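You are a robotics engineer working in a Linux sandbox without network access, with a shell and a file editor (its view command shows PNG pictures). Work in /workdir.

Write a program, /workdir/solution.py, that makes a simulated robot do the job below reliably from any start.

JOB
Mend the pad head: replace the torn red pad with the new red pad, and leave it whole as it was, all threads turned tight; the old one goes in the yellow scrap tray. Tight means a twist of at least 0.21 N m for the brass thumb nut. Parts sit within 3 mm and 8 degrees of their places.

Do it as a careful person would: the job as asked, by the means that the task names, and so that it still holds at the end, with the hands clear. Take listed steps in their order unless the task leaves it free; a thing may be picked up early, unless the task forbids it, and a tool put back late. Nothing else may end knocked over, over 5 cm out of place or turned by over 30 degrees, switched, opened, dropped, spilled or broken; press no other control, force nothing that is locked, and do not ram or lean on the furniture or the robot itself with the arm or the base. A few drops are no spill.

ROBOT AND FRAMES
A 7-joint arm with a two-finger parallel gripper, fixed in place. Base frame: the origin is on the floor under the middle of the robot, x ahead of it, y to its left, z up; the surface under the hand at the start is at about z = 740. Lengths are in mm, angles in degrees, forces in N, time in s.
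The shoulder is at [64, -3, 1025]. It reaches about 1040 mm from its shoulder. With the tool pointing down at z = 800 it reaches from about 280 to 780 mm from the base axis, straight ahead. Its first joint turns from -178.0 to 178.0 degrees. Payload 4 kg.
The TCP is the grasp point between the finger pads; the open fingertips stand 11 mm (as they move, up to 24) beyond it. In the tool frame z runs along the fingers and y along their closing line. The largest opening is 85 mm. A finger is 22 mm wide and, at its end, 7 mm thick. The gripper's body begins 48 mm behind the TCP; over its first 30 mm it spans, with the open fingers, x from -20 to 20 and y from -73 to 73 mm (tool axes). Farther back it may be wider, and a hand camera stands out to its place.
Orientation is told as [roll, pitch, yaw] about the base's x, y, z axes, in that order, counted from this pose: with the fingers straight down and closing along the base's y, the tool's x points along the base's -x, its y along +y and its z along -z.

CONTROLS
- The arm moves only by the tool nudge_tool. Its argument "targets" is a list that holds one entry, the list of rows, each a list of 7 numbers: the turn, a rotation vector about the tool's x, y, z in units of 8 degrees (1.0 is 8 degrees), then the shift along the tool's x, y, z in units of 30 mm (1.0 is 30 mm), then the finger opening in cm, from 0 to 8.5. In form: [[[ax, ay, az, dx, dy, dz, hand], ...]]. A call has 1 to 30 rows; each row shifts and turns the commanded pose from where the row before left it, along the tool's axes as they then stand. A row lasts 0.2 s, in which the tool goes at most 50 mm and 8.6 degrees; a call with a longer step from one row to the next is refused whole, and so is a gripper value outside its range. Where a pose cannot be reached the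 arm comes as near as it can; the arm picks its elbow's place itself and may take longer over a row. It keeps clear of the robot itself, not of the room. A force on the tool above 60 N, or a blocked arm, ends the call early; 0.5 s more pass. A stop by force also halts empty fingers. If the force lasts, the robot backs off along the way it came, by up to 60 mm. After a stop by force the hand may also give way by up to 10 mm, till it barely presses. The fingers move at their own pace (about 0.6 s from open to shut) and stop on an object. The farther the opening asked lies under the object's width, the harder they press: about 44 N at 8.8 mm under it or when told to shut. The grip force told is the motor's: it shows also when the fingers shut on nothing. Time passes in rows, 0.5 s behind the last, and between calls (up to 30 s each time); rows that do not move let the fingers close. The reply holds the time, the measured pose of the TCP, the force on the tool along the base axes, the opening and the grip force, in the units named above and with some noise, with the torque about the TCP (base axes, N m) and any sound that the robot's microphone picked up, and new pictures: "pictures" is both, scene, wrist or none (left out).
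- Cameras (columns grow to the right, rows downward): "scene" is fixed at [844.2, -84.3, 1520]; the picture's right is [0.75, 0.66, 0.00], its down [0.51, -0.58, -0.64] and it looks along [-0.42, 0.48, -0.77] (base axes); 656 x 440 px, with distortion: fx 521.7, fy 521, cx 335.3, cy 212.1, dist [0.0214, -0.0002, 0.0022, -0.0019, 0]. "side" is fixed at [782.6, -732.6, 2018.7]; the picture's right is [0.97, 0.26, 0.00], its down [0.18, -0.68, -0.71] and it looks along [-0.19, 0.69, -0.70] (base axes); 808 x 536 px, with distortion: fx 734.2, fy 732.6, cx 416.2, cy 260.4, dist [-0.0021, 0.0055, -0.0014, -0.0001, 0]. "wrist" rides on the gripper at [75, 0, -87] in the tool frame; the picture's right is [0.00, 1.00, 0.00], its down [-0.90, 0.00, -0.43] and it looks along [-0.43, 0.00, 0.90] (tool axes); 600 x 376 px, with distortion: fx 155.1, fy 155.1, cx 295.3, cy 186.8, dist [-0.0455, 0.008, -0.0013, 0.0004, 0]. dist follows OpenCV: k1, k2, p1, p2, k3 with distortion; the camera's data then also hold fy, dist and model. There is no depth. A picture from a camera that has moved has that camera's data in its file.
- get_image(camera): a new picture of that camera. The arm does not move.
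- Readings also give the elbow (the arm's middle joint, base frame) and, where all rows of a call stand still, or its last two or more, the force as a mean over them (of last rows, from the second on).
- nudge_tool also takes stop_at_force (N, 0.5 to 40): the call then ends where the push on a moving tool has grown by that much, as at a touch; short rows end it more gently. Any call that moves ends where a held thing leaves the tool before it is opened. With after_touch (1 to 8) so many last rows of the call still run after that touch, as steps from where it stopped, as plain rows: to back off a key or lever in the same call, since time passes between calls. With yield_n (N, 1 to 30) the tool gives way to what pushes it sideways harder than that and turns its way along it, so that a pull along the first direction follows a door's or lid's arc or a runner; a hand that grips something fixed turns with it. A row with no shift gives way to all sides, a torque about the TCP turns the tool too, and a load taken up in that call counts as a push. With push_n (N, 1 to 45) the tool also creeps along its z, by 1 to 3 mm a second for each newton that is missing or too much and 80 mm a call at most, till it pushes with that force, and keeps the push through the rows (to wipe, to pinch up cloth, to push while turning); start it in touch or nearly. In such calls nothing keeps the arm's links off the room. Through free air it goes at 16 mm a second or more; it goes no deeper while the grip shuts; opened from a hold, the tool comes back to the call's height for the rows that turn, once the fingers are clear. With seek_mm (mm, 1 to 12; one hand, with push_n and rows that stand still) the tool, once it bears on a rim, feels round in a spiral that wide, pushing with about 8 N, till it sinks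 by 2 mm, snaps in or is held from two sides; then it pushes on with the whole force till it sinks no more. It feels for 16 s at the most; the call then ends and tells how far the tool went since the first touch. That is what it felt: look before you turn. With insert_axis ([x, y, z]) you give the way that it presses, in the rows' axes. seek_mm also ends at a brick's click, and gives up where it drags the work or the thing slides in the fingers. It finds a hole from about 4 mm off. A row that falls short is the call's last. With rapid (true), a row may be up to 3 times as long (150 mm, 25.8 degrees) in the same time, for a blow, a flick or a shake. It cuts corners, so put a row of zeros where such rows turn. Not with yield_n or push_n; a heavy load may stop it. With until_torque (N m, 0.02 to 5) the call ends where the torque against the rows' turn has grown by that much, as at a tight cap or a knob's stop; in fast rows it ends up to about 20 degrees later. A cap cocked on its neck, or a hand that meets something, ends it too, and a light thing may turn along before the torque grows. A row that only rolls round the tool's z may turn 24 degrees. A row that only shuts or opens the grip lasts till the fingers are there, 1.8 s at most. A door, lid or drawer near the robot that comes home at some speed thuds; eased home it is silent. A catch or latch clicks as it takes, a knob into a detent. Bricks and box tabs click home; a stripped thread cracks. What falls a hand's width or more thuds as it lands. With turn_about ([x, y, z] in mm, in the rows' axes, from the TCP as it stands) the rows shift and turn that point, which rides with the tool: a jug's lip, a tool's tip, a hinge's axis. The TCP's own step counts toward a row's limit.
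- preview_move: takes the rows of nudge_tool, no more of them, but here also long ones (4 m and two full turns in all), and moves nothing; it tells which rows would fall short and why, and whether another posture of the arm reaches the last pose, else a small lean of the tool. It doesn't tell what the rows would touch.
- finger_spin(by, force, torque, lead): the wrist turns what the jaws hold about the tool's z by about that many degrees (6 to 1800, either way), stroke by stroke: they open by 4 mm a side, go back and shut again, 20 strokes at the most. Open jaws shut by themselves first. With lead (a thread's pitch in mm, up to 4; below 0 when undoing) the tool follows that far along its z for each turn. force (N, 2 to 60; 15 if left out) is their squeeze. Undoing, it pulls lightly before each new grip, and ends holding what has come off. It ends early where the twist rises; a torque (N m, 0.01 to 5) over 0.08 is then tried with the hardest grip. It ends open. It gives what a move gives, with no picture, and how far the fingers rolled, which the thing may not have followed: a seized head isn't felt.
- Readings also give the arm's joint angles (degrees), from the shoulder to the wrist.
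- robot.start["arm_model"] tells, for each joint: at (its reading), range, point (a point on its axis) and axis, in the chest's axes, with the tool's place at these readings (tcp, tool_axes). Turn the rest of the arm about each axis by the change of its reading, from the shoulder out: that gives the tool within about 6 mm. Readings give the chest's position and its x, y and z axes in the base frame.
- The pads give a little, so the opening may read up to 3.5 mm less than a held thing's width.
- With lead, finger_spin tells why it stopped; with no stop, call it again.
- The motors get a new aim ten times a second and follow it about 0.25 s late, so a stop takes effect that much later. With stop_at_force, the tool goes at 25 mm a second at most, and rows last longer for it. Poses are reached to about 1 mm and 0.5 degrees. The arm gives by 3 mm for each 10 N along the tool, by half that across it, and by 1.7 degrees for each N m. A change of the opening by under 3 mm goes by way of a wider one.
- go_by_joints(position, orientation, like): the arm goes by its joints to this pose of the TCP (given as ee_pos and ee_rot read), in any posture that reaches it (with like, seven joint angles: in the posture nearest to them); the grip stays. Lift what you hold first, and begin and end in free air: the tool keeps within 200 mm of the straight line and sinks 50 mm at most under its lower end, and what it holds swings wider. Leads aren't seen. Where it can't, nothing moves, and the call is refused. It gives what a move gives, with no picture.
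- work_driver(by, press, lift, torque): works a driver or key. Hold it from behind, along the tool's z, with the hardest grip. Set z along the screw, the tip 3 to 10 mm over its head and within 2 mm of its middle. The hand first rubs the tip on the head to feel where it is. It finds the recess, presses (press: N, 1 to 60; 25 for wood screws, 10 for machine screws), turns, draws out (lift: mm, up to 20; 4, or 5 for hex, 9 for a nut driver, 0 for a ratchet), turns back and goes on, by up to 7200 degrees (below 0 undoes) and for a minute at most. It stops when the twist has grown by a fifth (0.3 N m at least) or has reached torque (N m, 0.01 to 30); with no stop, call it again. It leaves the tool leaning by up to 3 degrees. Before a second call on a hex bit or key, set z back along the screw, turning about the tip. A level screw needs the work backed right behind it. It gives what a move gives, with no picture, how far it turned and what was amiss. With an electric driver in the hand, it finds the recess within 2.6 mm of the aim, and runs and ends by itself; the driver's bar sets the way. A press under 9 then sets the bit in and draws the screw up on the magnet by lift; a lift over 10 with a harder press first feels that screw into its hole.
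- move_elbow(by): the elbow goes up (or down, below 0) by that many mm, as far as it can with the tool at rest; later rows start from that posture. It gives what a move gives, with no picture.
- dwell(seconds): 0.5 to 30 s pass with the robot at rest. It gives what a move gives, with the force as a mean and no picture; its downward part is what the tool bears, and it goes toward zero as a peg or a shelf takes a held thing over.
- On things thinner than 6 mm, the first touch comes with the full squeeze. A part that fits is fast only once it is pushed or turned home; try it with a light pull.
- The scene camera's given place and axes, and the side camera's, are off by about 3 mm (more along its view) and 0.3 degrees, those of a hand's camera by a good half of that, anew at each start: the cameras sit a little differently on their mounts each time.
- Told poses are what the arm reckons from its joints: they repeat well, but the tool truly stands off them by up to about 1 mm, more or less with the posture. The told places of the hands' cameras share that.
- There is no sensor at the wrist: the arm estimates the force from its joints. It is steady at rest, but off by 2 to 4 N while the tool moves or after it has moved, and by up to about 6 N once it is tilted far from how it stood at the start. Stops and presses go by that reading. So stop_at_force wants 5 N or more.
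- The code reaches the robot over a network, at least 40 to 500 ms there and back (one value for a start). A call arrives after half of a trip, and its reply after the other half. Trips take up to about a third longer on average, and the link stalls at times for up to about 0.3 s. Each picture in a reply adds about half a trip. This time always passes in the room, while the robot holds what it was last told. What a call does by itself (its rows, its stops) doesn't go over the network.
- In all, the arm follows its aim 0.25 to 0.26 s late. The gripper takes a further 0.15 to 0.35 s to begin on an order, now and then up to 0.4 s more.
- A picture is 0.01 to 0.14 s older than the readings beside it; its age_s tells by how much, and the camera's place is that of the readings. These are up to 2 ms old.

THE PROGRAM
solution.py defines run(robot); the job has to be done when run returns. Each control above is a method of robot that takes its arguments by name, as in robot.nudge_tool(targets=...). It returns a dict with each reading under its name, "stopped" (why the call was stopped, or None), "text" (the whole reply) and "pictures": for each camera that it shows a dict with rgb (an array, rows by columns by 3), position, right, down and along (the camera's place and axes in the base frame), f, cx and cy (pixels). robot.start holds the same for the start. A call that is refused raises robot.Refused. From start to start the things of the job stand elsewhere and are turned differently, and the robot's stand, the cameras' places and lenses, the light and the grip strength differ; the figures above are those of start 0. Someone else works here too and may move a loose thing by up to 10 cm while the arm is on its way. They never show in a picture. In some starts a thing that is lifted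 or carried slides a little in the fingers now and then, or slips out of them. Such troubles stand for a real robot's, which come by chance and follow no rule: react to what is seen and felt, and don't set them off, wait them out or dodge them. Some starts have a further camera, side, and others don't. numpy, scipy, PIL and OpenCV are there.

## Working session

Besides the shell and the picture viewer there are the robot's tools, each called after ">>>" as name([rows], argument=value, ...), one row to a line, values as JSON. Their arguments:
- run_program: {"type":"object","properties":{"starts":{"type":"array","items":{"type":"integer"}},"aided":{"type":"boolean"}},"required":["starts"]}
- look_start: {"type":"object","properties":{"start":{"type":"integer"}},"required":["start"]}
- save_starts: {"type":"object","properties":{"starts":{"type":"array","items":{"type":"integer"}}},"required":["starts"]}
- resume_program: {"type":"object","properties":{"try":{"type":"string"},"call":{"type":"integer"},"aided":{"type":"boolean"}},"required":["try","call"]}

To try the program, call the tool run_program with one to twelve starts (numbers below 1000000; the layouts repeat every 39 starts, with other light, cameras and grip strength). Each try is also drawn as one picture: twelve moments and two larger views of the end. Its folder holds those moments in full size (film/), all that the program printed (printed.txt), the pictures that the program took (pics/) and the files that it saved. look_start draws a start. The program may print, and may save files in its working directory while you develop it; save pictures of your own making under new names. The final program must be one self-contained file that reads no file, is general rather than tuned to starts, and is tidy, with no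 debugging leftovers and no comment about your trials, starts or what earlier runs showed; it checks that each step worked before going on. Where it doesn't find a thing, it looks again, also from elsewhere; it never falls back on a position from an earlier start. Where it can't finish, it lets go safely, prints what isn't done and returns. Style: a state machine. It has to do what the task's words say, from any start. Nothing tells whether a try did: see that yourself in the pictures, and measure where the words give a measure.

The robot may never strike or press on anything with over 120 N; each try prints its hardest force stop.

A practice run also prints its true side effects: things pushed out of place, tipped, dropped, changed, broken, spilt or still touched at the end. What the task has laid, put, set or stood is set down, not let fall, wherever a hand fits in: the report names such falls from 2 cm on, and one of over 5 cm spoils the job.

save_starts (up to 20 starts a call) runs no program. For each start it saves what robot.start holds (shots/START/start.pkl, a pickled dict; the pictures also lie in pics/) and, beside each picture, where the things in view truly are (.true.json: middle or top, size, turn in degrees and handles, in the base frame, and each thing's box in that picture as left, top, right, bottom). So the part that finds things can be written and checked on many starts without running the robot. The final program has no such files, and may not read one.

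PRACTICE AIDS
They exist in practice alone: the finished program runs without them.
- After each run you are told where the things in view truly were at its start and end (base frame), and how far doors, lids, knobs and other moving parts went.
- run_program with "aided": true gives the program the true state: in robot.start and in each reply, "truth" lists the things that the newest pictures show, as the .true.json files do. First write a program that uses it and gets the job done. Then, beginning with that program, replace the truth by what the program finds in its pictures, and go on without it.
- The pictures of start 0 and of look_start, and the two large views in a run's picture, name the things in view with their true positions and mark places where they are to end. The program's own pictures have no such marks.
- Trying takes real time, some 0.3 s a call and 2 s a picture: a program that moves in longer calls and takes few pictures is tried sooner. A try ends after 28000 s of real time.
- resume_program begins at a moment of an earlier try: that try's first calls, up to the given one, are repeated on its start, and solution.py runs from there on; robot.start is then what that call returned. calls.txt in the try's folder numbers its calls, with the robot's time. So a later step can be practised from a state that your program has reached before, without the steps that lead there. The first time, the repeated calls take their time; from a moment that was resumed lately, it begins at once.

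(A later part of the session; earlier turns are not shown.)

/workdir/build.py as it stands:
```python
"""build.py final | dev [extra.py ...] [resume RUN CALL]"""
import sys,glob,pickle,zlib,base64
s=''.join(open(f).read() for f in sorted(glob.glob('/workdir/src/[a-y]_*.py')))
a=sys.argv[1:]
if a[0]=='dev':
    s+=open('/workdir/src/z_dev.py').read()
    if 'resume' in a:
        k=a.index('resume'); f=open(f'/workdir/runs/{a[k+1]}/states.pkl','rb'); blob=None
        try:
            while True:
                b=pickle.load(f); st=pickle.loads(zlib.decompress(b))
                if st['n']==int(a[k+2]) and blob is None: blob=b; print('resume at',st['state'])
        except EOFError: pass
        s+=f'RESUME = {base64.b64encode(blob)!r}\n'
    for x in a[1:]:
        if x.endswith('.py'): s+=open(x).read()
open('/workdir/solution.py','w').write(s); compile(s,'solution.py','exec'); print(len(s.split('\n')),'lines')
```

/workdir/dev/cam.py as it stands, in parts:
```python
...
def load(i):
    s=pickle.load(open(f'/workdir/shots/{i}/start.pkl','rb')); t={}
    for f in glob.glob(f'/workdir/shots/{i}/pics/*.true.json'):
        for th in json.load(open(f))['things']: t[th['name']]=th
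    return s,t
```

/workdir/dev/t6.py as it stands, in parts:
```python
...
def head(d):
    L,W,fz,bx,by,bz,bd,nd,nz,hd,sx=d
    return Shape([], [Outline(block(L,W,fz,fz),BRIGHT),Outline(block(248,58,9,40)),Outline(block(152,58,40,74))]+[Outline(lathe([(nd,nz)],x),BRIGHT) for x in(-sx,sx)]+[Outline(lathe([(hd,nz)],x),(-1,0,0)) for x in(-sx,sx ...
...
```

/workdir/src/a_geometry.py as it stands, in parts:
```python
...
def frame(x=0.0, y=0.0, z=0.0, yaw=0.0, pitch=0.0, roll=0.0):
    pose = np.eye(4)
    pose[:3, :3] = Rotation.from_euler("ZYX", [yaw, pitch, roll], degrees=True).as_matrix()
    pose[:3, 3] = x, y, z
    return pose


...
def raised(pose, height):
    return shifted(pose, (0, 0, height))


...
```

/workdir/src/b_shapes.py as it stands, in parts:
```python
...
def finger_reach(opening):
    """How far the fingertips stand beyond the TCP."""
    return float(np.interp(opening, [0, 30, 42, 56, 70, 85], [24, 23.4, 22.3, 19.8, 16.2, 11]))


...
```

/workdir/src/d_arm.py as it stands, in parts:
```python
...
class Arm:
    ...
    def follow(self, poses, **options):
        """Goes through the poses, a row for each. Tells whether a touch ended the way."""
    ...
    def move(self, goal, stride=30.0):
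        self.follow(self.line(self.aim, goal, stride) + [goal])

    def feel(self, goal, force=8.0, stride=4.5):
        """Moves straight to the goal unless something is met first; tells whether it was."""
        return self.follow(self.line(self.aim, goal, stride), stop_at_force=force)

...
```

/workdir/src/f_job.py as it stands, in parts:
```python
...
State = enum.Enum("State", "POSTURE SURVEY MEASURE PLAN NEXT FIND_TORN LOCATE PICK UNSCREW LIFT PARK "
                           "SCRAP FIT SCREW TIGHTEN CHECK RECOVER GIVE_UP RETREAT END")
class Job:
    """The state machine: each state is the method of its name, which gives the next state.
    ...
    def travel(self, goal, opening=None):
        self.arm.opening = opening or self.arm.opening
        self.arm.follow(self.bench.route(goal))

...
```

```bash
cd /workdir; cat > dev/probe.py <<'E'
def _probe(s):
    arm, H = s.arm, s.bench.head.pose
    out = []
    for u, v, w in ((64, 76.5, 74), (64, 82, 74), (64, -76.5, 74), (0, -76.5, 74), (64, 38, 0), (64, 118, 0), (135, 76.5, 74)):
        p = H @ frame(u, v, finger_reach(w))
        s.arm.opening = w
        s.travel(raised(p, 80))
        arm.feel(raised(p, -2), 6, 2)
        arm.follow([arm.aim], pictures='both')
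        out.append((u, v, w, round(float(arm.pose[2, 3] - p[2, 3]), 1)))
        arm.move(raised(p, 80))
    print(out)
    return State.END
Job.next = _probe
E
python3 build.py dev dev/probe.py; python3 -c "
import json
for t in json.load(open('shots/36/pics/000_scene.true.json'))['things'] if isinstance(json.load(open('shots/36/pics/000_scene.true.json')),dict) else json.load(open('shots/36/pics/000_scene.true.json')): print(t['name'],t.get('size'))"
```

```text
1672 lines
blue printing pad [42.0, 42.0, 43.0]
new red pad [42.0, 42.0, 43.0]
white printing pad [42.0, 42.0, 43.0]
clamp plate [246.0, 56.0, 12.0]
dust cover [150.0, 56.0, 32.0]
brass thumb nut [30.0, 30.0, 16.0]
brass thumb nut [30.0, 30.0, 16.0]
torn red pad [42.0, 42.0, 43.0]
yellow scrap tray [124.0, 94.0]
pad head [246.0, 56.0, 44.0]
leaflet [420.0, 193.0, 265.0]
scrap tray [140.0, 110.0, 40.0]
```

>>> run_program(starts=[36], aided=true)

```text
start 36: the program ran to its end; ended at 134 s after 60 calls; force stops 0; side effects: none; picture: runs/015_start36/film.png
truly, at the start (base frame, mm): blue printing pad middle [433.0, 359.0, 783.0], turned -45.0 degrees; new red pad middle [219.0, 339.0, 761.0], turned 111.0 degrees; white printing pad middle [501.0, 292.0, 783.0], turned -45.0 degrees; clamp plate middle [467.0, 325.0, 777.0], turned -45.0 degrees; dust cover middle [467.0, 325.0, 796.0], turned -45.0 degrees; brass thumb nut middle [392.0, 400.0, 788.0], turned -45.0 degrees; brass thumb nut middle [541.0, 251.0, 788.0], turned -45.0 degrees; torn red pad middle [467.0, 325.0, 783.0], turned -45.0 degrees; yellow scrap tray top [652.0, 105.0, 744.0], turned -75.0 degrees; pad head middle [467.0, 325.0, 771.0], turned -45.0 degrees; leaflet middle [554.0, 555.0, 873.0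], turned -30.0 degrees; scrap tray middle [652.0, 105.0, 760.0], turned -75.0 degrees
truly, at the end (base frame, mm): blue printing pad middle [433.0, 359.0, 783.0], turned -45.0 degrees; new red pad middle [219.0, 339.0, 761.0], turned 111.0 degrees; white printing pad middle [501.0, 292.0, 783.0], turned -45.0 degrees; clamp plate middle [467.0, 325.0, 777.0], turned -45.0 degrees; dust cover middle [467.0, 326.0, 796.0], turned -45.0 degrees; brass thumb nut middle [392.0, 400.0, 788.0], turned -45.0 degrees; brass thumb nut middle [541.0, 251.0, 788.0], turned -45.0 degrees; torn red pad middle [467.0, 325.0, 783.0], turned -45.0 degrees; yellow scrap tray top [652.0, 105.0, 744.0], turned -75.0 degrees; pad head middle [467.0, 325.0, 771.0], turned -45.0 degrees; scrap tray middle [652.0, 105.0, 760.0], turned -75.0 degrees; leaflet middle [554.0, 555.0, 873.0], turned -30.0 degrees
[(64, 76.5, 74, 61.8), (64, 82, 74, 31.5), (64, -76.5, 74, 65.7), (0, -76.5, 74, 65.5), (64, 38, 0, 65.3), (64, 118, 0, -0.9), (135, 76.5, 74, 13.5)]
Stopped, because None. Not done: dust cover not taken off; thumb nut not taken off; thumb nut not taken off; clamp plate not taken off; torn pad not put in the tray; new pad not fitted; clamp plate not fitted; thumb nut not fitted; thumb nut not fitted; dust cover not fitted
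```

```bash
cd /workdir; ls; ls src dev; wc -l src/*; cat build.py
```

```text
build.py
dev
dump.py
dump.txt
dump2.py
pics
runs
shots
solution.py
src
start0
dev:
arm0.py
badpins.py
base.py
cal.pkl
cal_best.pkl
cam.py
cases.pkl
col.py
col2.py
dims.py
drop.py
e1.py
e2.py
e3.py
e4.py
e5.py
e6.py
ed.py
lib.py
mont.py
orth.py
pin_some.py
pin_test.py
pins.py
plan_test.py
probe.py
rec_test.py
rv.py
showpins.py
slips.py
story.py
sup_test.py
t1.py
t2.py
t3.py
t4.py
t5.py
t6.py
t7.py
t8.py
t9.py

src:
a_geometry.py
b_shapes.py
c_vision.py
d_arm.py
e_bench.py
f_job.py
z_dev.py
  112 src/a_geometry.py
  195 src/b_shapes.py
  279 src/c_vision.py
  158 src/d_arm.py
  216 src/e_bench.py
  587 src/f_job.py
  110 src/z_dev.py
 1657 total
"""build.py final | dev [extra.py ...] [resume RUN CALL]"""
import sys,glob,pickle,zlib,base64
s=''.join(open(f).read() for f in sorted(glob.glob('/workdir/src/[a-y]_*.py')))
a=sys.argv[1:]
if a[0]=='dev':
    s+=open('/workdir/src/z_dev.py').read()
    if 'resume' in a:
        k=a.index('resume'); f=open(f'/workdir/runs/{a[k+1]}/states.pkl','rb'); blob=None
        try:
            while True:
                b=pickle.load(f); st=pickle.loads(zlib.decompress(b))
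                if st['n']==int(a[k+2]) and blob is None: blob=b; print('resume at',st['state'])
        except EOFError: pass
        s+=f'RESUME = {base64.b64encode(blob)!r}\n'
    for x in a[1:]:
        if x.endswith('.py'): s+=open(x).read()
open('/workdir/solution.py','w').write(s); compile(s,'solution.py','exec'); print(len(s.split('\n')),'lines')
```

```bash
cd /workdir; cat src/a_geometry.py src/b_shapes.py src/c_vision.py
```

```text
"""Mend the pad head: swap its torn red pad for the new one and close it up again.

Lengths are in mm, angles in degrees and forces in N. A pose is a 4x4 matrix in the base
frame. A thing's own frame lies in the middle of its underside, z up and x along its length.
The hand's frame lies at the TCP, z toward the wrist and y along the closing line.
"""
import contextlib
import copy
import enum
import functools
import itertools
from dataclasses import dataclass

import cv2
import numpy as np
from scipy.ndimage import maximum_filter1d
from scipy.optimize import least_squares
from scipy.spatial.transform import Rotation


# ---------------------------------------------------------------- geometry

def frame(x=0.0, y=0.0, z=0.0, yaw=0.0, pitch=0.0, roll=0.0):
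    pose = np.eye(4)
    pose[:3, :3] = Rotation.from_euler("ZYX", [yaw, pitch, roll], degrees=True).as_matrix()
    pose[:3, 3] = x, y, z
    return pose


def motion(steps):
    """Poses for steps given as shift and rotation vector (..., 6)."""
    steps = np.asarray(steps, float)
    poses = np.tile(np.eye(4), steps.shape[:-1] + (1, 1))
    poses[..., :3, :3] = Rotation.from_rotvec(steps[..., 3:], degrees=True).as_matrix()
    poses[..., :3, 3] = steps[..., :3]
    return poses


def step_between(start, end):
    """Shift and rotation vector that lead from one pose to another, in the first one's axes."""
    step = inverse(start) @ end
    return np.r_[step[:3, 3], Rotation.from_matrix(step[:3, :3]).as_rotvec(degrees=True)]


def inverse(pose):
    return np.linalg.inv(pose)


def place(pose, points):
    return np.asarray(points) @ np.swapaxes(pose[..., :3, :3], -1, -2) + pose[..., None, :3, 3]


def shifted(pose, shift):
    moved = pose.copy()
    moved[:3, 3] += shift
    return moved


def raised(pose, height):
    return shifted(pose, (0, 0, height))


def distance(first, second):
    return float(np.linalg.norm(first[:3, 3] - second[:3, 3]))


def wrap(angle):
    return (angle + 180) % 360 - 180


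def bearing(vector):
    return float(np.degrees(np.arctan2(vector[1], vector[0])))


def tilt_of(pose):
    return float(np.degrees(np.arccos(np.clip(pose[2, 2], -1, 1))))


def yaw_of(pose):
    """The turn about the vertical that is left when the tilt is taken out."""
    return float(np.degrees(np.arctan2(pose[1, 0] - pose[0, 1], pose[0, 0] + pose[1, 1])))


def levelled(pose, z=None):
    return frame(pose[0, 3], pose[1, 3], pose[2, 3] if z is None else z, yaw_of(pose))


def spots_round(centre, radius, spacing=8.0):
    """A grid of places (x, y) within a circle."""
    ticks = np.arange(-radius, radius + 1, spacing)
    grid = np.array(list(itertools.product(ticks, ticks)))
    return grid[np.linalg.norm(grid, axis=1) <= radius] + centre[:2]


def block(length, width, bottom, top, x=0.0, y=0.0):
    return np.array(list(itertools.product((x - length / 2, x + length / 2),
                                           (y - width / 2, y + width / 2), (bottom, top))), float)


def lathe(profile, x=0.0, y=0.0):
    """Points on a round body whose profile is given as (diameter, height) pairs."""
    angles = np.linspace(0, 2 * np.pi, 24, endpoint=False)
    return np.array([(x + diameter / 2 * np.cos(angle), y + diameter / 2 * np.sin(angle), z)
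                     for diameter, z in profile for angle in angles])


def shell(points, spacing):
    """Points spread over the faces of the box that bounds the given points."""
    low, high = points.min(0), points.max(0)
    ticks = [np.linspace(a, b, int(np.ceil((b - a) / spacing)) + 1) for a, b in zip(low, high)]
    grid = np.array(list(itertools.product(*ticks)))
    return grid[((grid == low) | (grid == high)).any(1)]


# ---------------------------------------------------------------- the things of the job

GREEN, RED, YELLOW, BLUE, PALE, OTHER, UNSEEN = range(7)
BRIGHT, DARK = (1, 0, 0), (-1, 0, 0)
REDDISH, BLUISH, NOT_BLUE = (1, -1, 0), (-1, 0, 1), (1, 0, -1)

TABLE_GUESS = 740.0
STUDS = (-105.0, 105.0)
POCKETS = (-48.0, 0.0, 48.0)
PAD_SEAT, PLATE_SEAT, PLATE_TOP, THREAD_START = 22.0, 31.0, 40.0, 48.0
LEAD = 1.25


@dataclass
class Patch:
    """A convex body of one colour; other colours in `also` may show on or before it.

    A shiny body may glare white instead.
    """
    points: np.ndarray
    colour: int
    also: tuple = ()
    weight: float = 1.0
    shiny: bool = False


@dataclass
class Outline:
    """A convex body that stands out in a mix of R, G and B; without one it only hides others.

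    With a `side` of 1 it shows only from above, with -1 only from below. Where it is brighter
    than `sheer`, what is round it may be brighter still.
    """
    points: np.ndarray
    mix: tuple = None
    side: int = 0
    sheer: float = np.inf


@dataclass
class Grip:
    """A way to hold a part: its width there, the heights on it that the fingertips go to from above
    and from below, how far the fingers are told to close beyond that width, and the turns and
    shifts along the part at which it can be had."""
    width: float
    tips: tuple
    squeeze: float
    spins: range
    alongs: tuple = (0,)


@dataclass
class Shape:
    """How a thing looks, the boxes that it fills, and how it is handled.

    The first grip is the one to fit it with, and `entry` is how far it sinks into its place.
    `rests` are the tilts at which it lies still on the table; on its side it shows its `profile`.
    """
    patches: list
    outlines: list
    bodies: list
    grips: tuple = ()
    symmetry: int = 2
    entry: float = 3.0
    rests: tuple = (0,)
    profile: tuple = ()


ANY_WAY, FOUR_WAYS, ACROSS, ALONG = range(0, 360, 15), range(0, 360, 90), range(0, 360, 180), range(90, 360, 180)

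DOME = lathe([(32.3, 9), (33.3, 20), (32.6, 26), (28.5, 32), (21.6, 37), (14.5, 40.5), (5, 42.8)])
PAD = Shape(
    patches=[Patch(DOME, RED, weight=2), Patch(block(42, 42, 8, 9), PALE, (RED,))],
    outlines=[Outline(DOME, REDDISH), Outline(block(41.6, 41.6, 9, 9), BRIGHT, side=1)],
    profile=(Outline(DOME, REDDISH), Outline(block(41.6, 41.6, 0, 9), BRIGHT, sheer=0)),
    bodies=[block(42, 42, 0, 9), block(32, 32, 9, 30), block(22, 22, 30, 43)],
    grips=(Grip(42, (3.7, 12), 7, FOUR_WAYS), Grip(33.5, (12.5, 33), 5, ANY_WAY)),
    symmetry=4, rests=(0, 105))

NUT = Shape(
    patches=[Patch(lathe([(30, 8), (30, 16)]), YELLOW, (PALE,), shiny=True)],
    outlines=[Outline(lathe([(29.7, 16)]), BRIGHT, side=1), Outline(lathe([(8.5, 16)]), DARK, side=1),
              Outline(lathe([(29.7, 4)]), BRIGHT, side=-1), Outline(lathe([(9, 0)]), DARK, side=-1)],
    profile=(Outline(lathe([(29.7, 4), (29.7, 16)]), NOT_BLUE), Outline(lathe([(22, 0), (22, 4)]), NOT_BLUE)),
    bodies=[lathe([(22, 0), (29.5, 4), (29.5, 16)])],
    grips=(Grip(30, (3.5, 13), 9, ANY_WAY),), symmetry=24, entry=5, rests=(0, 90, 180))

PLATE = Shape(
    patches=[Patch(block(55, 56, 0, 9, x), BLUE, (PALE,)) for x in (-95.5, 95.5)]
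    + [Patch(block(136, 10, 3, 12, y=y), BLUE, (PALE,), 0.5) for y in (-23, 23)],
    outlines=[Outline(block(246.8, 56.5, 8.7, 8.7), BLUISH)]
    + [Outline(lathe([(9.5, 8.8)], x), NOT_BLUE) for x in STUDS]
    + [Outline(lathe([(36.4, 12)], x), NOT_BLUE) for x in POCKETS],
    profile=(Outline(block(246.4, 56.4, 0, 9.5), BLUISH),),
    bodies=[block(246, 56, 0, 9), block(146, 51, 9, 12)],
    grips=(Grip(56, (1.5, 9), 8, ACROSS, (0, -37, 37, -74, 74)), Grip(19, (1.5, 9), 9, ALONG, (-24, 24))),
    entry=22)

LID = block(149.2, 55.4, 31.8, 31.8)
COVER = Shape(
    patches=[Patch(block(150, 56, 28, 32), PALE, (OTHER,))],
    outlines=[Outline(LID, BRIGHT, sheer=150)],
    bodies=[block(150, 56, 0, 32)],
    grips=tuple(Grip(56, tips, 5.5, ACROSS, (0, -22, 22, -45, 45)) for tips in ((12, 20), (20, 12))),
    rests=(0, 90, 180))

FIXTURE = Shape(
    patches=[Patch(block(292, 84, 12, 14), PALE, (BLUE, YELLOW, RED, OTHER), weight=2),
             Patch(block(246, 56, 14, 28), BLUE)],
    outlines=[Outline(block(292, 84.1, 13.6, 13.6), BRIGHT)]
    + [Outline(lathe([(8, 16)], x, y), DARK) for x in (-136, 136) for y in (-30, 30)],
    bodies=[block(292, 84, 0, 14), block(246, 56, 14, 25)]
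    + [block(side, side, 25, top, x) for x in STUDS for side, top in ((20, 31), (8, 53))])

HEAD = Shape(
    patches=[Patch(lathe([(30, 50), (30, 56)], x), YELLOW, (PALE,)) for x in STUDS]
    + [Patch(block(48, 56, 31, 40, x), BLUE, (YELLOW, PALE)) for x in (-99, 99)] + FIXTURE.patches[:1],
    outlines=FIXTURE.outlines + [Outline(block(246, 56, 14, 40)), Outline(block(150, 56, 40, 72))]
    + [Outline(face.points + (x, 0, PLATE_TOP), face.mix) for x in STUDS for face in NUT.outlines[:2]],
    bodies=FIXTURE.bodies)

TRAY_FLOOR = 4.0
TRAY = Shape(
    patches=[Patch(np.vstack([block(128, 98, 0, 0), block(152, 92, 38, 38), block(122, 122, 38, 38)]),
                   YELLOW)],
    outlines=[],
    bodies=[block(16, 112, 0, 41, x=x) for x in (-69, 69)]
    + [block(142, 16, 0, 41, y=y) for y in (-54, 54)])

SHEET = place(frame(z=4, roll=60), block(420, 300, 0, 0, y=150))
LEAFLET = Shape(
    patches=[Patch(SHEET, PALE, (BLUE, YELLOW, RED))],
    outlines=[Outline(SHEET, BRIGHT)],
    bodies=[block(424, 156 - 0.57 * z, z, z + 12, y=78 + 0.285 * z) for z in range(0, 265, 12)],
    symmetry=1)


class Thing:
    """A thing on the table: where it is, where it belongs and where it may be put by."""

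    def __init__(self, name, shape, pose):
        self.name, self.shape, self.pose = name, shape, pose
        self.seat, self.spot = pose, None
        self.skin = np.vstack([shell(body, 12) for body in shape.bodies])
        self.height = self.skin[:, 2].max()
        self.is_round = shape.symmetry > 2

    def gap_to(self, points, pose=None):
        """The least distance of the points from the thing; below zero if one is inside."""
        local = place(inverse(self.pose if pose is None else pose), points)[:, None]
        beyond = np.maximum(np.min(self.shape.bodies, 1) - local, local - np.max(self.shape.bodies, 1))
        return float((np.linalg.norm(np.maximum(beyond, 0), axis=-1) + np.minimum(beyond.max(-1), 0)).min())

    def twin_near(self, pose, other):
        """Of all poses that look like the given one, the one that is turned most like the other."""
        twins = [pose @ frame(yaw=yaw) for yaw in np.arange(0, 360, 360 / self.shape.symmetry)]
        return max(twins, key=lambda twin: np.trace(twin[:3, :3].T @ other[:3, :3]))

    def upturned(self, pose):
        return pose @ frame(z=self.height, roll=180)

    def standoff(self, hand):
        """The step back along its axis from which a hand can rise without touching the thing."""
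        local = place(inverse(hand) @ self.pose, self.skin)
        step = frame(z=local[np.abs(local[:, 0]) < 40, 2].max(initial=-20) + 35)
        while min(self.gap_to(place(raised(hand @ step, rise), hand_skin(30))) for rise in range(0, 150, 15)) < 8:
            step = step @ frame(z=10)
        return step


def finger_reach(opening):
    """How far the fingertips stand beyond the TCP."""
    return float(np.interp(opening, [0, 30, 42, 56, 70, 85], [24, 23.4, 22.3, 19.8, 16.2, 11]))


def finger_blocks(opening):
    tip = -finger_reach(opening)
    return [block(length, outer - inner, tip + bottom, tip + top, y=side * (opening + inner + outer) / 2)
            for side in (-1, 1)
            for length, inner, outer, bottom, top in ((22, 0, 7.5, 0, 20), (22, 0, 14, 20, 38),
                                                      (28, 8, 33, 40, 62))]


def hand_blocks(opening):
    """Boxes round the fingers, the gripper's body, the wrist and the cameras on them."""
    return finger_blocks(opening) + [
        block(40, 146, 48, 80), block(76, 100, 80, 150), block(92, 92, 150, 330),
        block(36, 40, 70, 115, x=-76), block(42, 44, 65, 115, x=51), block(40, 92, 145, 185, x=-58)]


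@functools.cache
def hand_skin(opening):
    return np.vstack([shell(body, 11 if body[0, 2] < 45 else 22) for body in hand_blocks(opening)])


# ---------------------------------------------------------------- seeing

def is_green(rgb):
    red, green, blue = np.moveaxis(rgb, -1, 0)
    return (green > 1.13 * red) & (green > 1.05 * blue) & (green > 22)


def white_balance(rgb):
    """Gains that give the table top the same green in every camera."""
    rgb = rgb.astype(np.float32)
    table = rgb[is_green(rgb) & (rgb[..., 1] > 30)]
    return np.array([49, 71, 50]) / np.median(table, axis=0) if len(table) > 500 else np.ones(3)


def colour_classes(raw, gains):
    raw = cv2.GaussianBlur(raw, (0, 0), 0.6)
    rgb = raw * gains
    red, green, blue = np.moveaxis(np.where(raw.max(-1, keepdims=True) > 250, raw, rgb), -1, 0)
    glare = raw[..., 0] > 245
    return np.select(
        [is_green(rgb),
         (red > 1.7 * green) & (red > 1.7 * blue) & (red > 35),
         (blue < np.where(glare, 0.82, 0.62) * np.minimum(red, green)) & (red > 40),
         (red < 0.66 * blue) & (blue > 45),
         rgb.max(-1) < 62,
         blue > 0.79 * red],
        [GREEN, RED, YELLOW, BLUE, UNSEEN, PALE], OTHER).astype(np.uint8)


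def sample(image, pixels):
    """The image's values at pixels of any array shape; zero outside of it."""
    flat = np.clip(pixels.reshape(-1, 2), -9, 9999).astype(np.float32)
    grid = np.resize(flat, (len(flat) // 1024 + 1, 1024, 2))
    values = cv2.remap(image, grid, None, cv2.INTER_LINEAR)
    return values.ravel()[:len(flat)].reshape(pixels.shape[:-1])


class View:
    """One picture, freed of distortion, with its camera and the colour class of each pixel."""

    def __init__(self, picture, gains):
        self.focal = np.array([picture["f"], picture.get("fy", picture["f"])])
        self.centre = np.array([picture["cx"], picture["cy"]]) - 0.5
        matrix = np.vstack([np.column_stack([np.diag(self.focal), self.centre]), (0, 0, 1)])
        raw = np.asarray(picture["rgb"], np.float32)
        maps = cv2.initUndistortRectifyMap(matrix, np.array(picture.get("dist", [0.0] * 5)), None,
                                           matrix, raw.shape[1::-1], cv2.CV_32FC1)
        raw = cv2.remap(raw, *maps, cv2.INTER_CUBIC)
        self.rgb = (raw * gains).astype(np.float32)
        self.classes = colour_classes(raw, gains)
        self.hidden = np.zeros(self.classes.shape, np.uint8)
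        self.camera = np.eye(4)
        self.camera[:3] = np.column_stack([picture[k] for k in ("right", "down", "along", "position")])

    def corrected(self, correction):
        view = copy.copy(self)
        view.camera = self.camera @ correction
        return view

    def project(self, points):
        local = (points - self.camera[:3, 3]) @ self.camera[:3, :3]
        return self.centre + self.focal * local[..., :2] / np.maximum(local[..., 2:], 5.0)

    def paint(self, image, points, value):
        hull = cv2.convexHull(np.round(self.project(points) * 8).astype(np.int32))
        cv2.fillConvexPoly(image, hull, value, shift=3)

    def hide(self, points):
        self.paint(self.hidden, points, 1)
        self.paint(self.classes, points, UNSEEN)

    def shows(self, points):
        """The share of the points that lie in the picture and not behind the robot."""
        return float(sample(np.float32(self.classes != UNSEEN), self.project(points)).mean())


def dimmest(views, points):
    """How bright the darkest part of a face is, over all views that show its points."""
    values = np.concatenate([sample(view.rgb[..., 0] * (view.hidden == 0), view.project(points)) for view in views])
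    return np.percentile(np.r_[values[values > 0], 0], 10)


class Finder:
    """Rates poses of a shape by the colours that it would cover, and searches for the best.

    Pixels that the known other things account for neither count for a pose nor against it.
    """

    COMPASS = np.array([np.cos(np.radians(np.arange(7, 360, 22.5))),
                        np.sin(np.radians(np.arange(7, 360, 22.5)))])
    RINGS, SHARES, HALO = np.array([0.35, 0.68, 0.92]), np.array([0.28, 0.38, 0.34]), 1.12

    def __init__(self, shape, views, others, table):
        self.shape, self.views, self.table = shape, views, table
        self.size = np.ptp(np.vstack(shape.bodies)[:, 0])
        self.random = np.random.default_rng(0)
        self.evidence = []
        for view in views:
            expected = np.full_like(view.classes, UNSEEN)
            drawn = [(place(thing.pose, patch.points), patch.colour)
                     for thing in others for patch in thing.shape.patches]
            for points, colour in sorted(drawn, key=lambda item: item[0][:, 2].max()):
                view.paint(expected, points, colour)
            self.evidence.append([self._weigh(view, expected, patch) for patch in shape.patches])

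    @staticmethod
    def _weigh(view, expected, patch):
        def vacant(*colours):
            return cv2.dilate(np.uint8(np.isin(expected, colours)), np.ones((3, 3), np.uint8)) == 0

        own = (view.classes == patch.colour) & vacant(patch.colour)
        wrong = ~np.isin(view.classes, (patch.colour, UNSEEN, *patch.also))
        if patch.shiny:
            own |= (view.rgb[..., :2].min(-1) > 180) & (view.classes != UNSEEN) & vacant(YELLOW, PALE, RED)
        return cv2.GaussianBlur(np.float32(np.select([own, wrong], [1, -1])), (0, 0), 0.8)

    def rate(self, poses):
        """About 1 where the shape fills an area of its colours, 0 or less where it doesn't."""
        total = np.zeros(len(poses))
        for view, maps in zip(self.views, self.evidence):
            for patch, evidence in zip(self.shape.patches, maps):
                points = place(poses, patch.points)
                extremes = (view.project(points) @ self.COMPASS).argmax(1)
                middle = points.mean(1, keepdims=True)
                first = np.take_along_axis(points, extremes[..., None], 1) - middle
                second = np.roll(first, -1, axis=1)
                areas = np.linalg.norm(np.cross(first, second), axis=-1) + 1e-6
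                rim = np.stack([first + (second - first) * share for share in (0.12, 0.5, 0.88)])
                inside = sum(share * sample(evidence, view.project(middle + ring * rim))
                             for ring, share in zip(self.RINGS, self.SHARES))
                beyond = np.maximum(sample(evidence, view.project(middle + self.HALO * rim)), 0)
                total += patch.weight * ((inside - 0.6 * beyond).mean(0) * areas).sum(1) / areas.sum(1)
        return total / (len(self.views) * sum(patch.weight for patch in self.shape.patches))

    def quality(self, pose):
        """The rating of a pose, counted over those views that can show it."""
        points = place(pose, np.vstack([ring * patch.points + (1 - ring) * patch.points.mean(0)
                                        for patch in self.shape.patches for ring in self.RINGS]))
        shown = sum(view.shows(points) for view in self.views)
        return float(self.rate(pose[None])[0]) * len(self.views) / max(shown, 0.4 * len(self.views))

    def _possible(self, poses):
        lowest = place(poses, np.vstack(self.shape.bodies))[..., 2].min(1)
        steepest = min(max(self.shape.rests) + 70, 180)
        return poses[(lowest > self.table - 7) & (poses[:, 2, 2] >= np.cos(np.radians(steepest)))]

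    def polish(self, poses, tumbled=False):
        """Improves on the given poses by ever smaller random steps."""
        pivot = frame(*np.vstack(self.shape.bodies).mean(0))
        shift = 5 + self.size / 15
        spread = np.array([shift, shift, 4, 9, 9, 12] if tumbled else [shift, shift, 0, 0, 0, 12])
        for shrink in 0.78 ** np.arange(12):
            steps = self.random.normal(size=(200, 6)) * spread * shrink * self.random.random((200, 1))
            parents = poses[self.random.integers(len(poses), size=200)]
            children = parents @ pivot @ motion(2 * steps) @ inverse(pivot)
            poses = np.concatenate([poses, self._possible(children)])
            poses = poses[np.argsort(-self.rate(poses))[:10]]
        return poses[0]

    def search(self, spots, tumbled=False, yaws=(-180, 180)):
        """The best pose over the given spots (x, y): upright on the table, or lying anyhow."""
        key = self.shape.patches[0].points.mean(0)
        heights = np.arange(8, 90, 14) if tumbled else key[2:]
        anchors = np.vstack([np.column_stack([spots, np.full(len(spots), self.table + height)])
                             for height in heights])
        votes = sum(sample(maps[0], view.project(anchors)) for view, maps in zip(self.views, self.evidence))
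        odds = np.maximum(votes, 1e-3) ** 2
        anchors = self.random.choice(anchors, 5000, p=odds / odds.sum())
        poses = motion(np.outer(self.random.uniform(*yaws, len(anchors)), [0, 0, 0, 0, 0, 1]))
        if tumbled:
            leans = self.random.choice([4, 25, 90], (len(poses), 6))
            poses = poses @ motion(self.random.normal(size=(len(poses), 6)) * leans * [0, 0, 0, 1, 1, 0])
        poses[:, :3, 3] = anchors - poses[:, :3, :3] @ key
        poses = self._possible(poses)
        poses = poses[np.argsort(-self.rate(poses))]
        found = []
        while len(poses) and len(found) < 4:
            near = np.linalg.norm(poses[:, :3, 3] - poses[0, :3, 3], axis=1) < 30 + self.size / 8
            found.append(self.polish(poses[near][:10], tumbled))
            poses = poses[~near]
        return found[int(self.rate(np.array(found)).argmax())]


def outline_points(view, shape, pose):
    """For each outline, its visible points in the shape's frame and their normals in the picture."""
    eye_height = (inverse(pose) @ view.camera)[2, 3]
    facing = [outline for outline in shape.outlines if outline.side * (eye_height - outline.points[0, 2]) >= 0]
    lying = shape.profile if abs(pose[2, 2]) < 0.77 else ()
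    for outline in lying or facing or shape.outlines:
        if outline.mix is None:
            continue
        world = place(pose, outline.points)
        covered = view.hidden.copy()
        for other in lying or facing:
            solid = other is not outline and np.ptp(other.points[:, 2]) > 0
            if solid and (lying or place(pose, other.points)[:, 2].mean() > world[:, 2].mean()):
                view.paint(covered, place(pose, other.points), 1)
        covered[[0, -1]] = covered[:, [0, -1]] = 1
        clear = np.float32(cv2.dilate(covered, np.ones((5, 5), np.uint8)) == 0)
        pixels = view.project(world)
        ring = cv2.convexHull(np.float32(pixels), returnPoints=False)[:, 0]
        ring = np.r_[ring, ring[0]]
        sides = np.diff(pixels[ring], axis=0)
        lengths = np.linalg.norm(sides, axis=1) + 1e-9
        marks = np.r_[0, np.cumsum(lengths)]
        stations = np.linspace(0, marks[-1], int(np.clip(marks[-1] / 2, 12, 160)), endpoint=False)
        side = np.searchsorted(marks, stations, side="right") - 1
        points = np.column_stack([np.interp(stations, marks, axis) for axis in outline.points[ring].T])
        normals = sides[side, ::-1] * (1, -1) / lengths[side, None]
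        keep = sample(clear, view.project(place(pose, points))) > 0.99
        yield outline, points[keep], normals[keep]


def match_edges(view, shape, pose, span):
    """Pairs outline points with the best edge within `span` pixels across the outline.

    Gives the points, their normals, the edges' pixels and whether each edge is distinct.
    """
    offsets = np.arange(-span - 1.5, span + 1.51, 0.5)
    matches = []
    for outline, points, normals in outline_points(view, shape, pose):
        pixels = view.project(place(pose, points))
        image = view.rgb @ np.float32(outline.mix)
        across = pixels[:, None] + offsets[:, None] * normals[:, None]
        profile = sum(sample(image, across + k * normals[:, None, ::-1] * (1, -1)) for k in (-1, 0, 1)) / 3
        drop = profile[:, :-4] - profile[:, 4:]
        drop = np.where(profile[:, :-4] > outline.sheer, np.abs(drop), drop)
        crest = drop[:, 1:-1] >= np.maximum(drop[:, :-2], drop[:, 2:])
        best = (crest * drop[:, 1:-1] * np.exp(-0.5 * (offsets[3:-3] / span) ** 2)).argmax(1) + 1
        before, peak, after = (drop[np.arange(len(drop)), best + k] for k in (-1, 0, 1))
        fine = np.clip(0.25 * (after - before) / np.maximum(2 * peak - before - after, 1e-3), -0.5, 0.5)
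        edges = pixels + (offsets[best + 2] + fine)[:, None] * normals
        matches.append((points, normals, edges, (peak > 9) & (peak >= np.maximum(before, after))))
    return [np.concatenate(column) for column in zip(*matches)]


def faces_lengthwise(view, pose, points, normals):
    """Which outline points tell more about a shift along the shape than about one across it."""
    pixels = view.project(place(pose, points))
    along, across = (np.abs(((view.project(place(pose, points + axis)) - pixels) * normals).sum(1))
                     for axis in np.eye(3)[:2])
    return along > across


def fit_edges(shape, views, pose, freedom, camera_freedom=(0,) * 6, spans=(6, 4, 2.5, 1.5)):
    """Moves a pose, within about `freedom` (shifts and turns), till its outlines lie on edges.

    Gives the pose, its support and the cameras' correction. The support is the share of the outline
    that found an edge, taken of the sides or of the ends, whichever is less.
    """
    scale = np.r_[freedom, camera_freedom, 0.2]
    free = scale > 0
    state = np.zeros(free.sum())

    def unpack(values):
        full = np.zeros(len(scale))
        full[free] = values * scale[free]
        return pose @ motion(full[:6]), motion(full[6:12]), full[12]

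    def misses(values):
        moved, correction, swell = unpack(values)
        return np.concatenate([
            (((view.corrected(correction).project(place(moved, points)) - edges) * normals).sum(1) + swell)[distinct]
            for view, (points, normals, edges, distinct) in zip(views, matches)])

    for span in spans:
        matches = [match_edges(view.corrected(unpack(state)[1]), shape, unpack(state)[0], span)
                   for view in views]
        for tolerance in (span / 2, span / 4):
            weights = 1.5 / np.sqrt(1 + (misses(state) / tolerance) ** 2)
            state = least_squares(lambda values: np.r_[weights * misses(values), values], state,
                                  method="lm", max_nfev=60).x
    hits = np.abs(misses(state)) < 1
    distinct = np.concatenate([match[3] for match in matches])
    ends = np.concatenate([faces_lengthwise(view, pose, *match[:2]) for view, match in zip(views, matches)])
    support = min(hits[group[distinct]].sum() / max(group.sum(), 10) for group in (ends, ~ends))
    return unpack(state)[0], float(support), unpack(state)[1]
```

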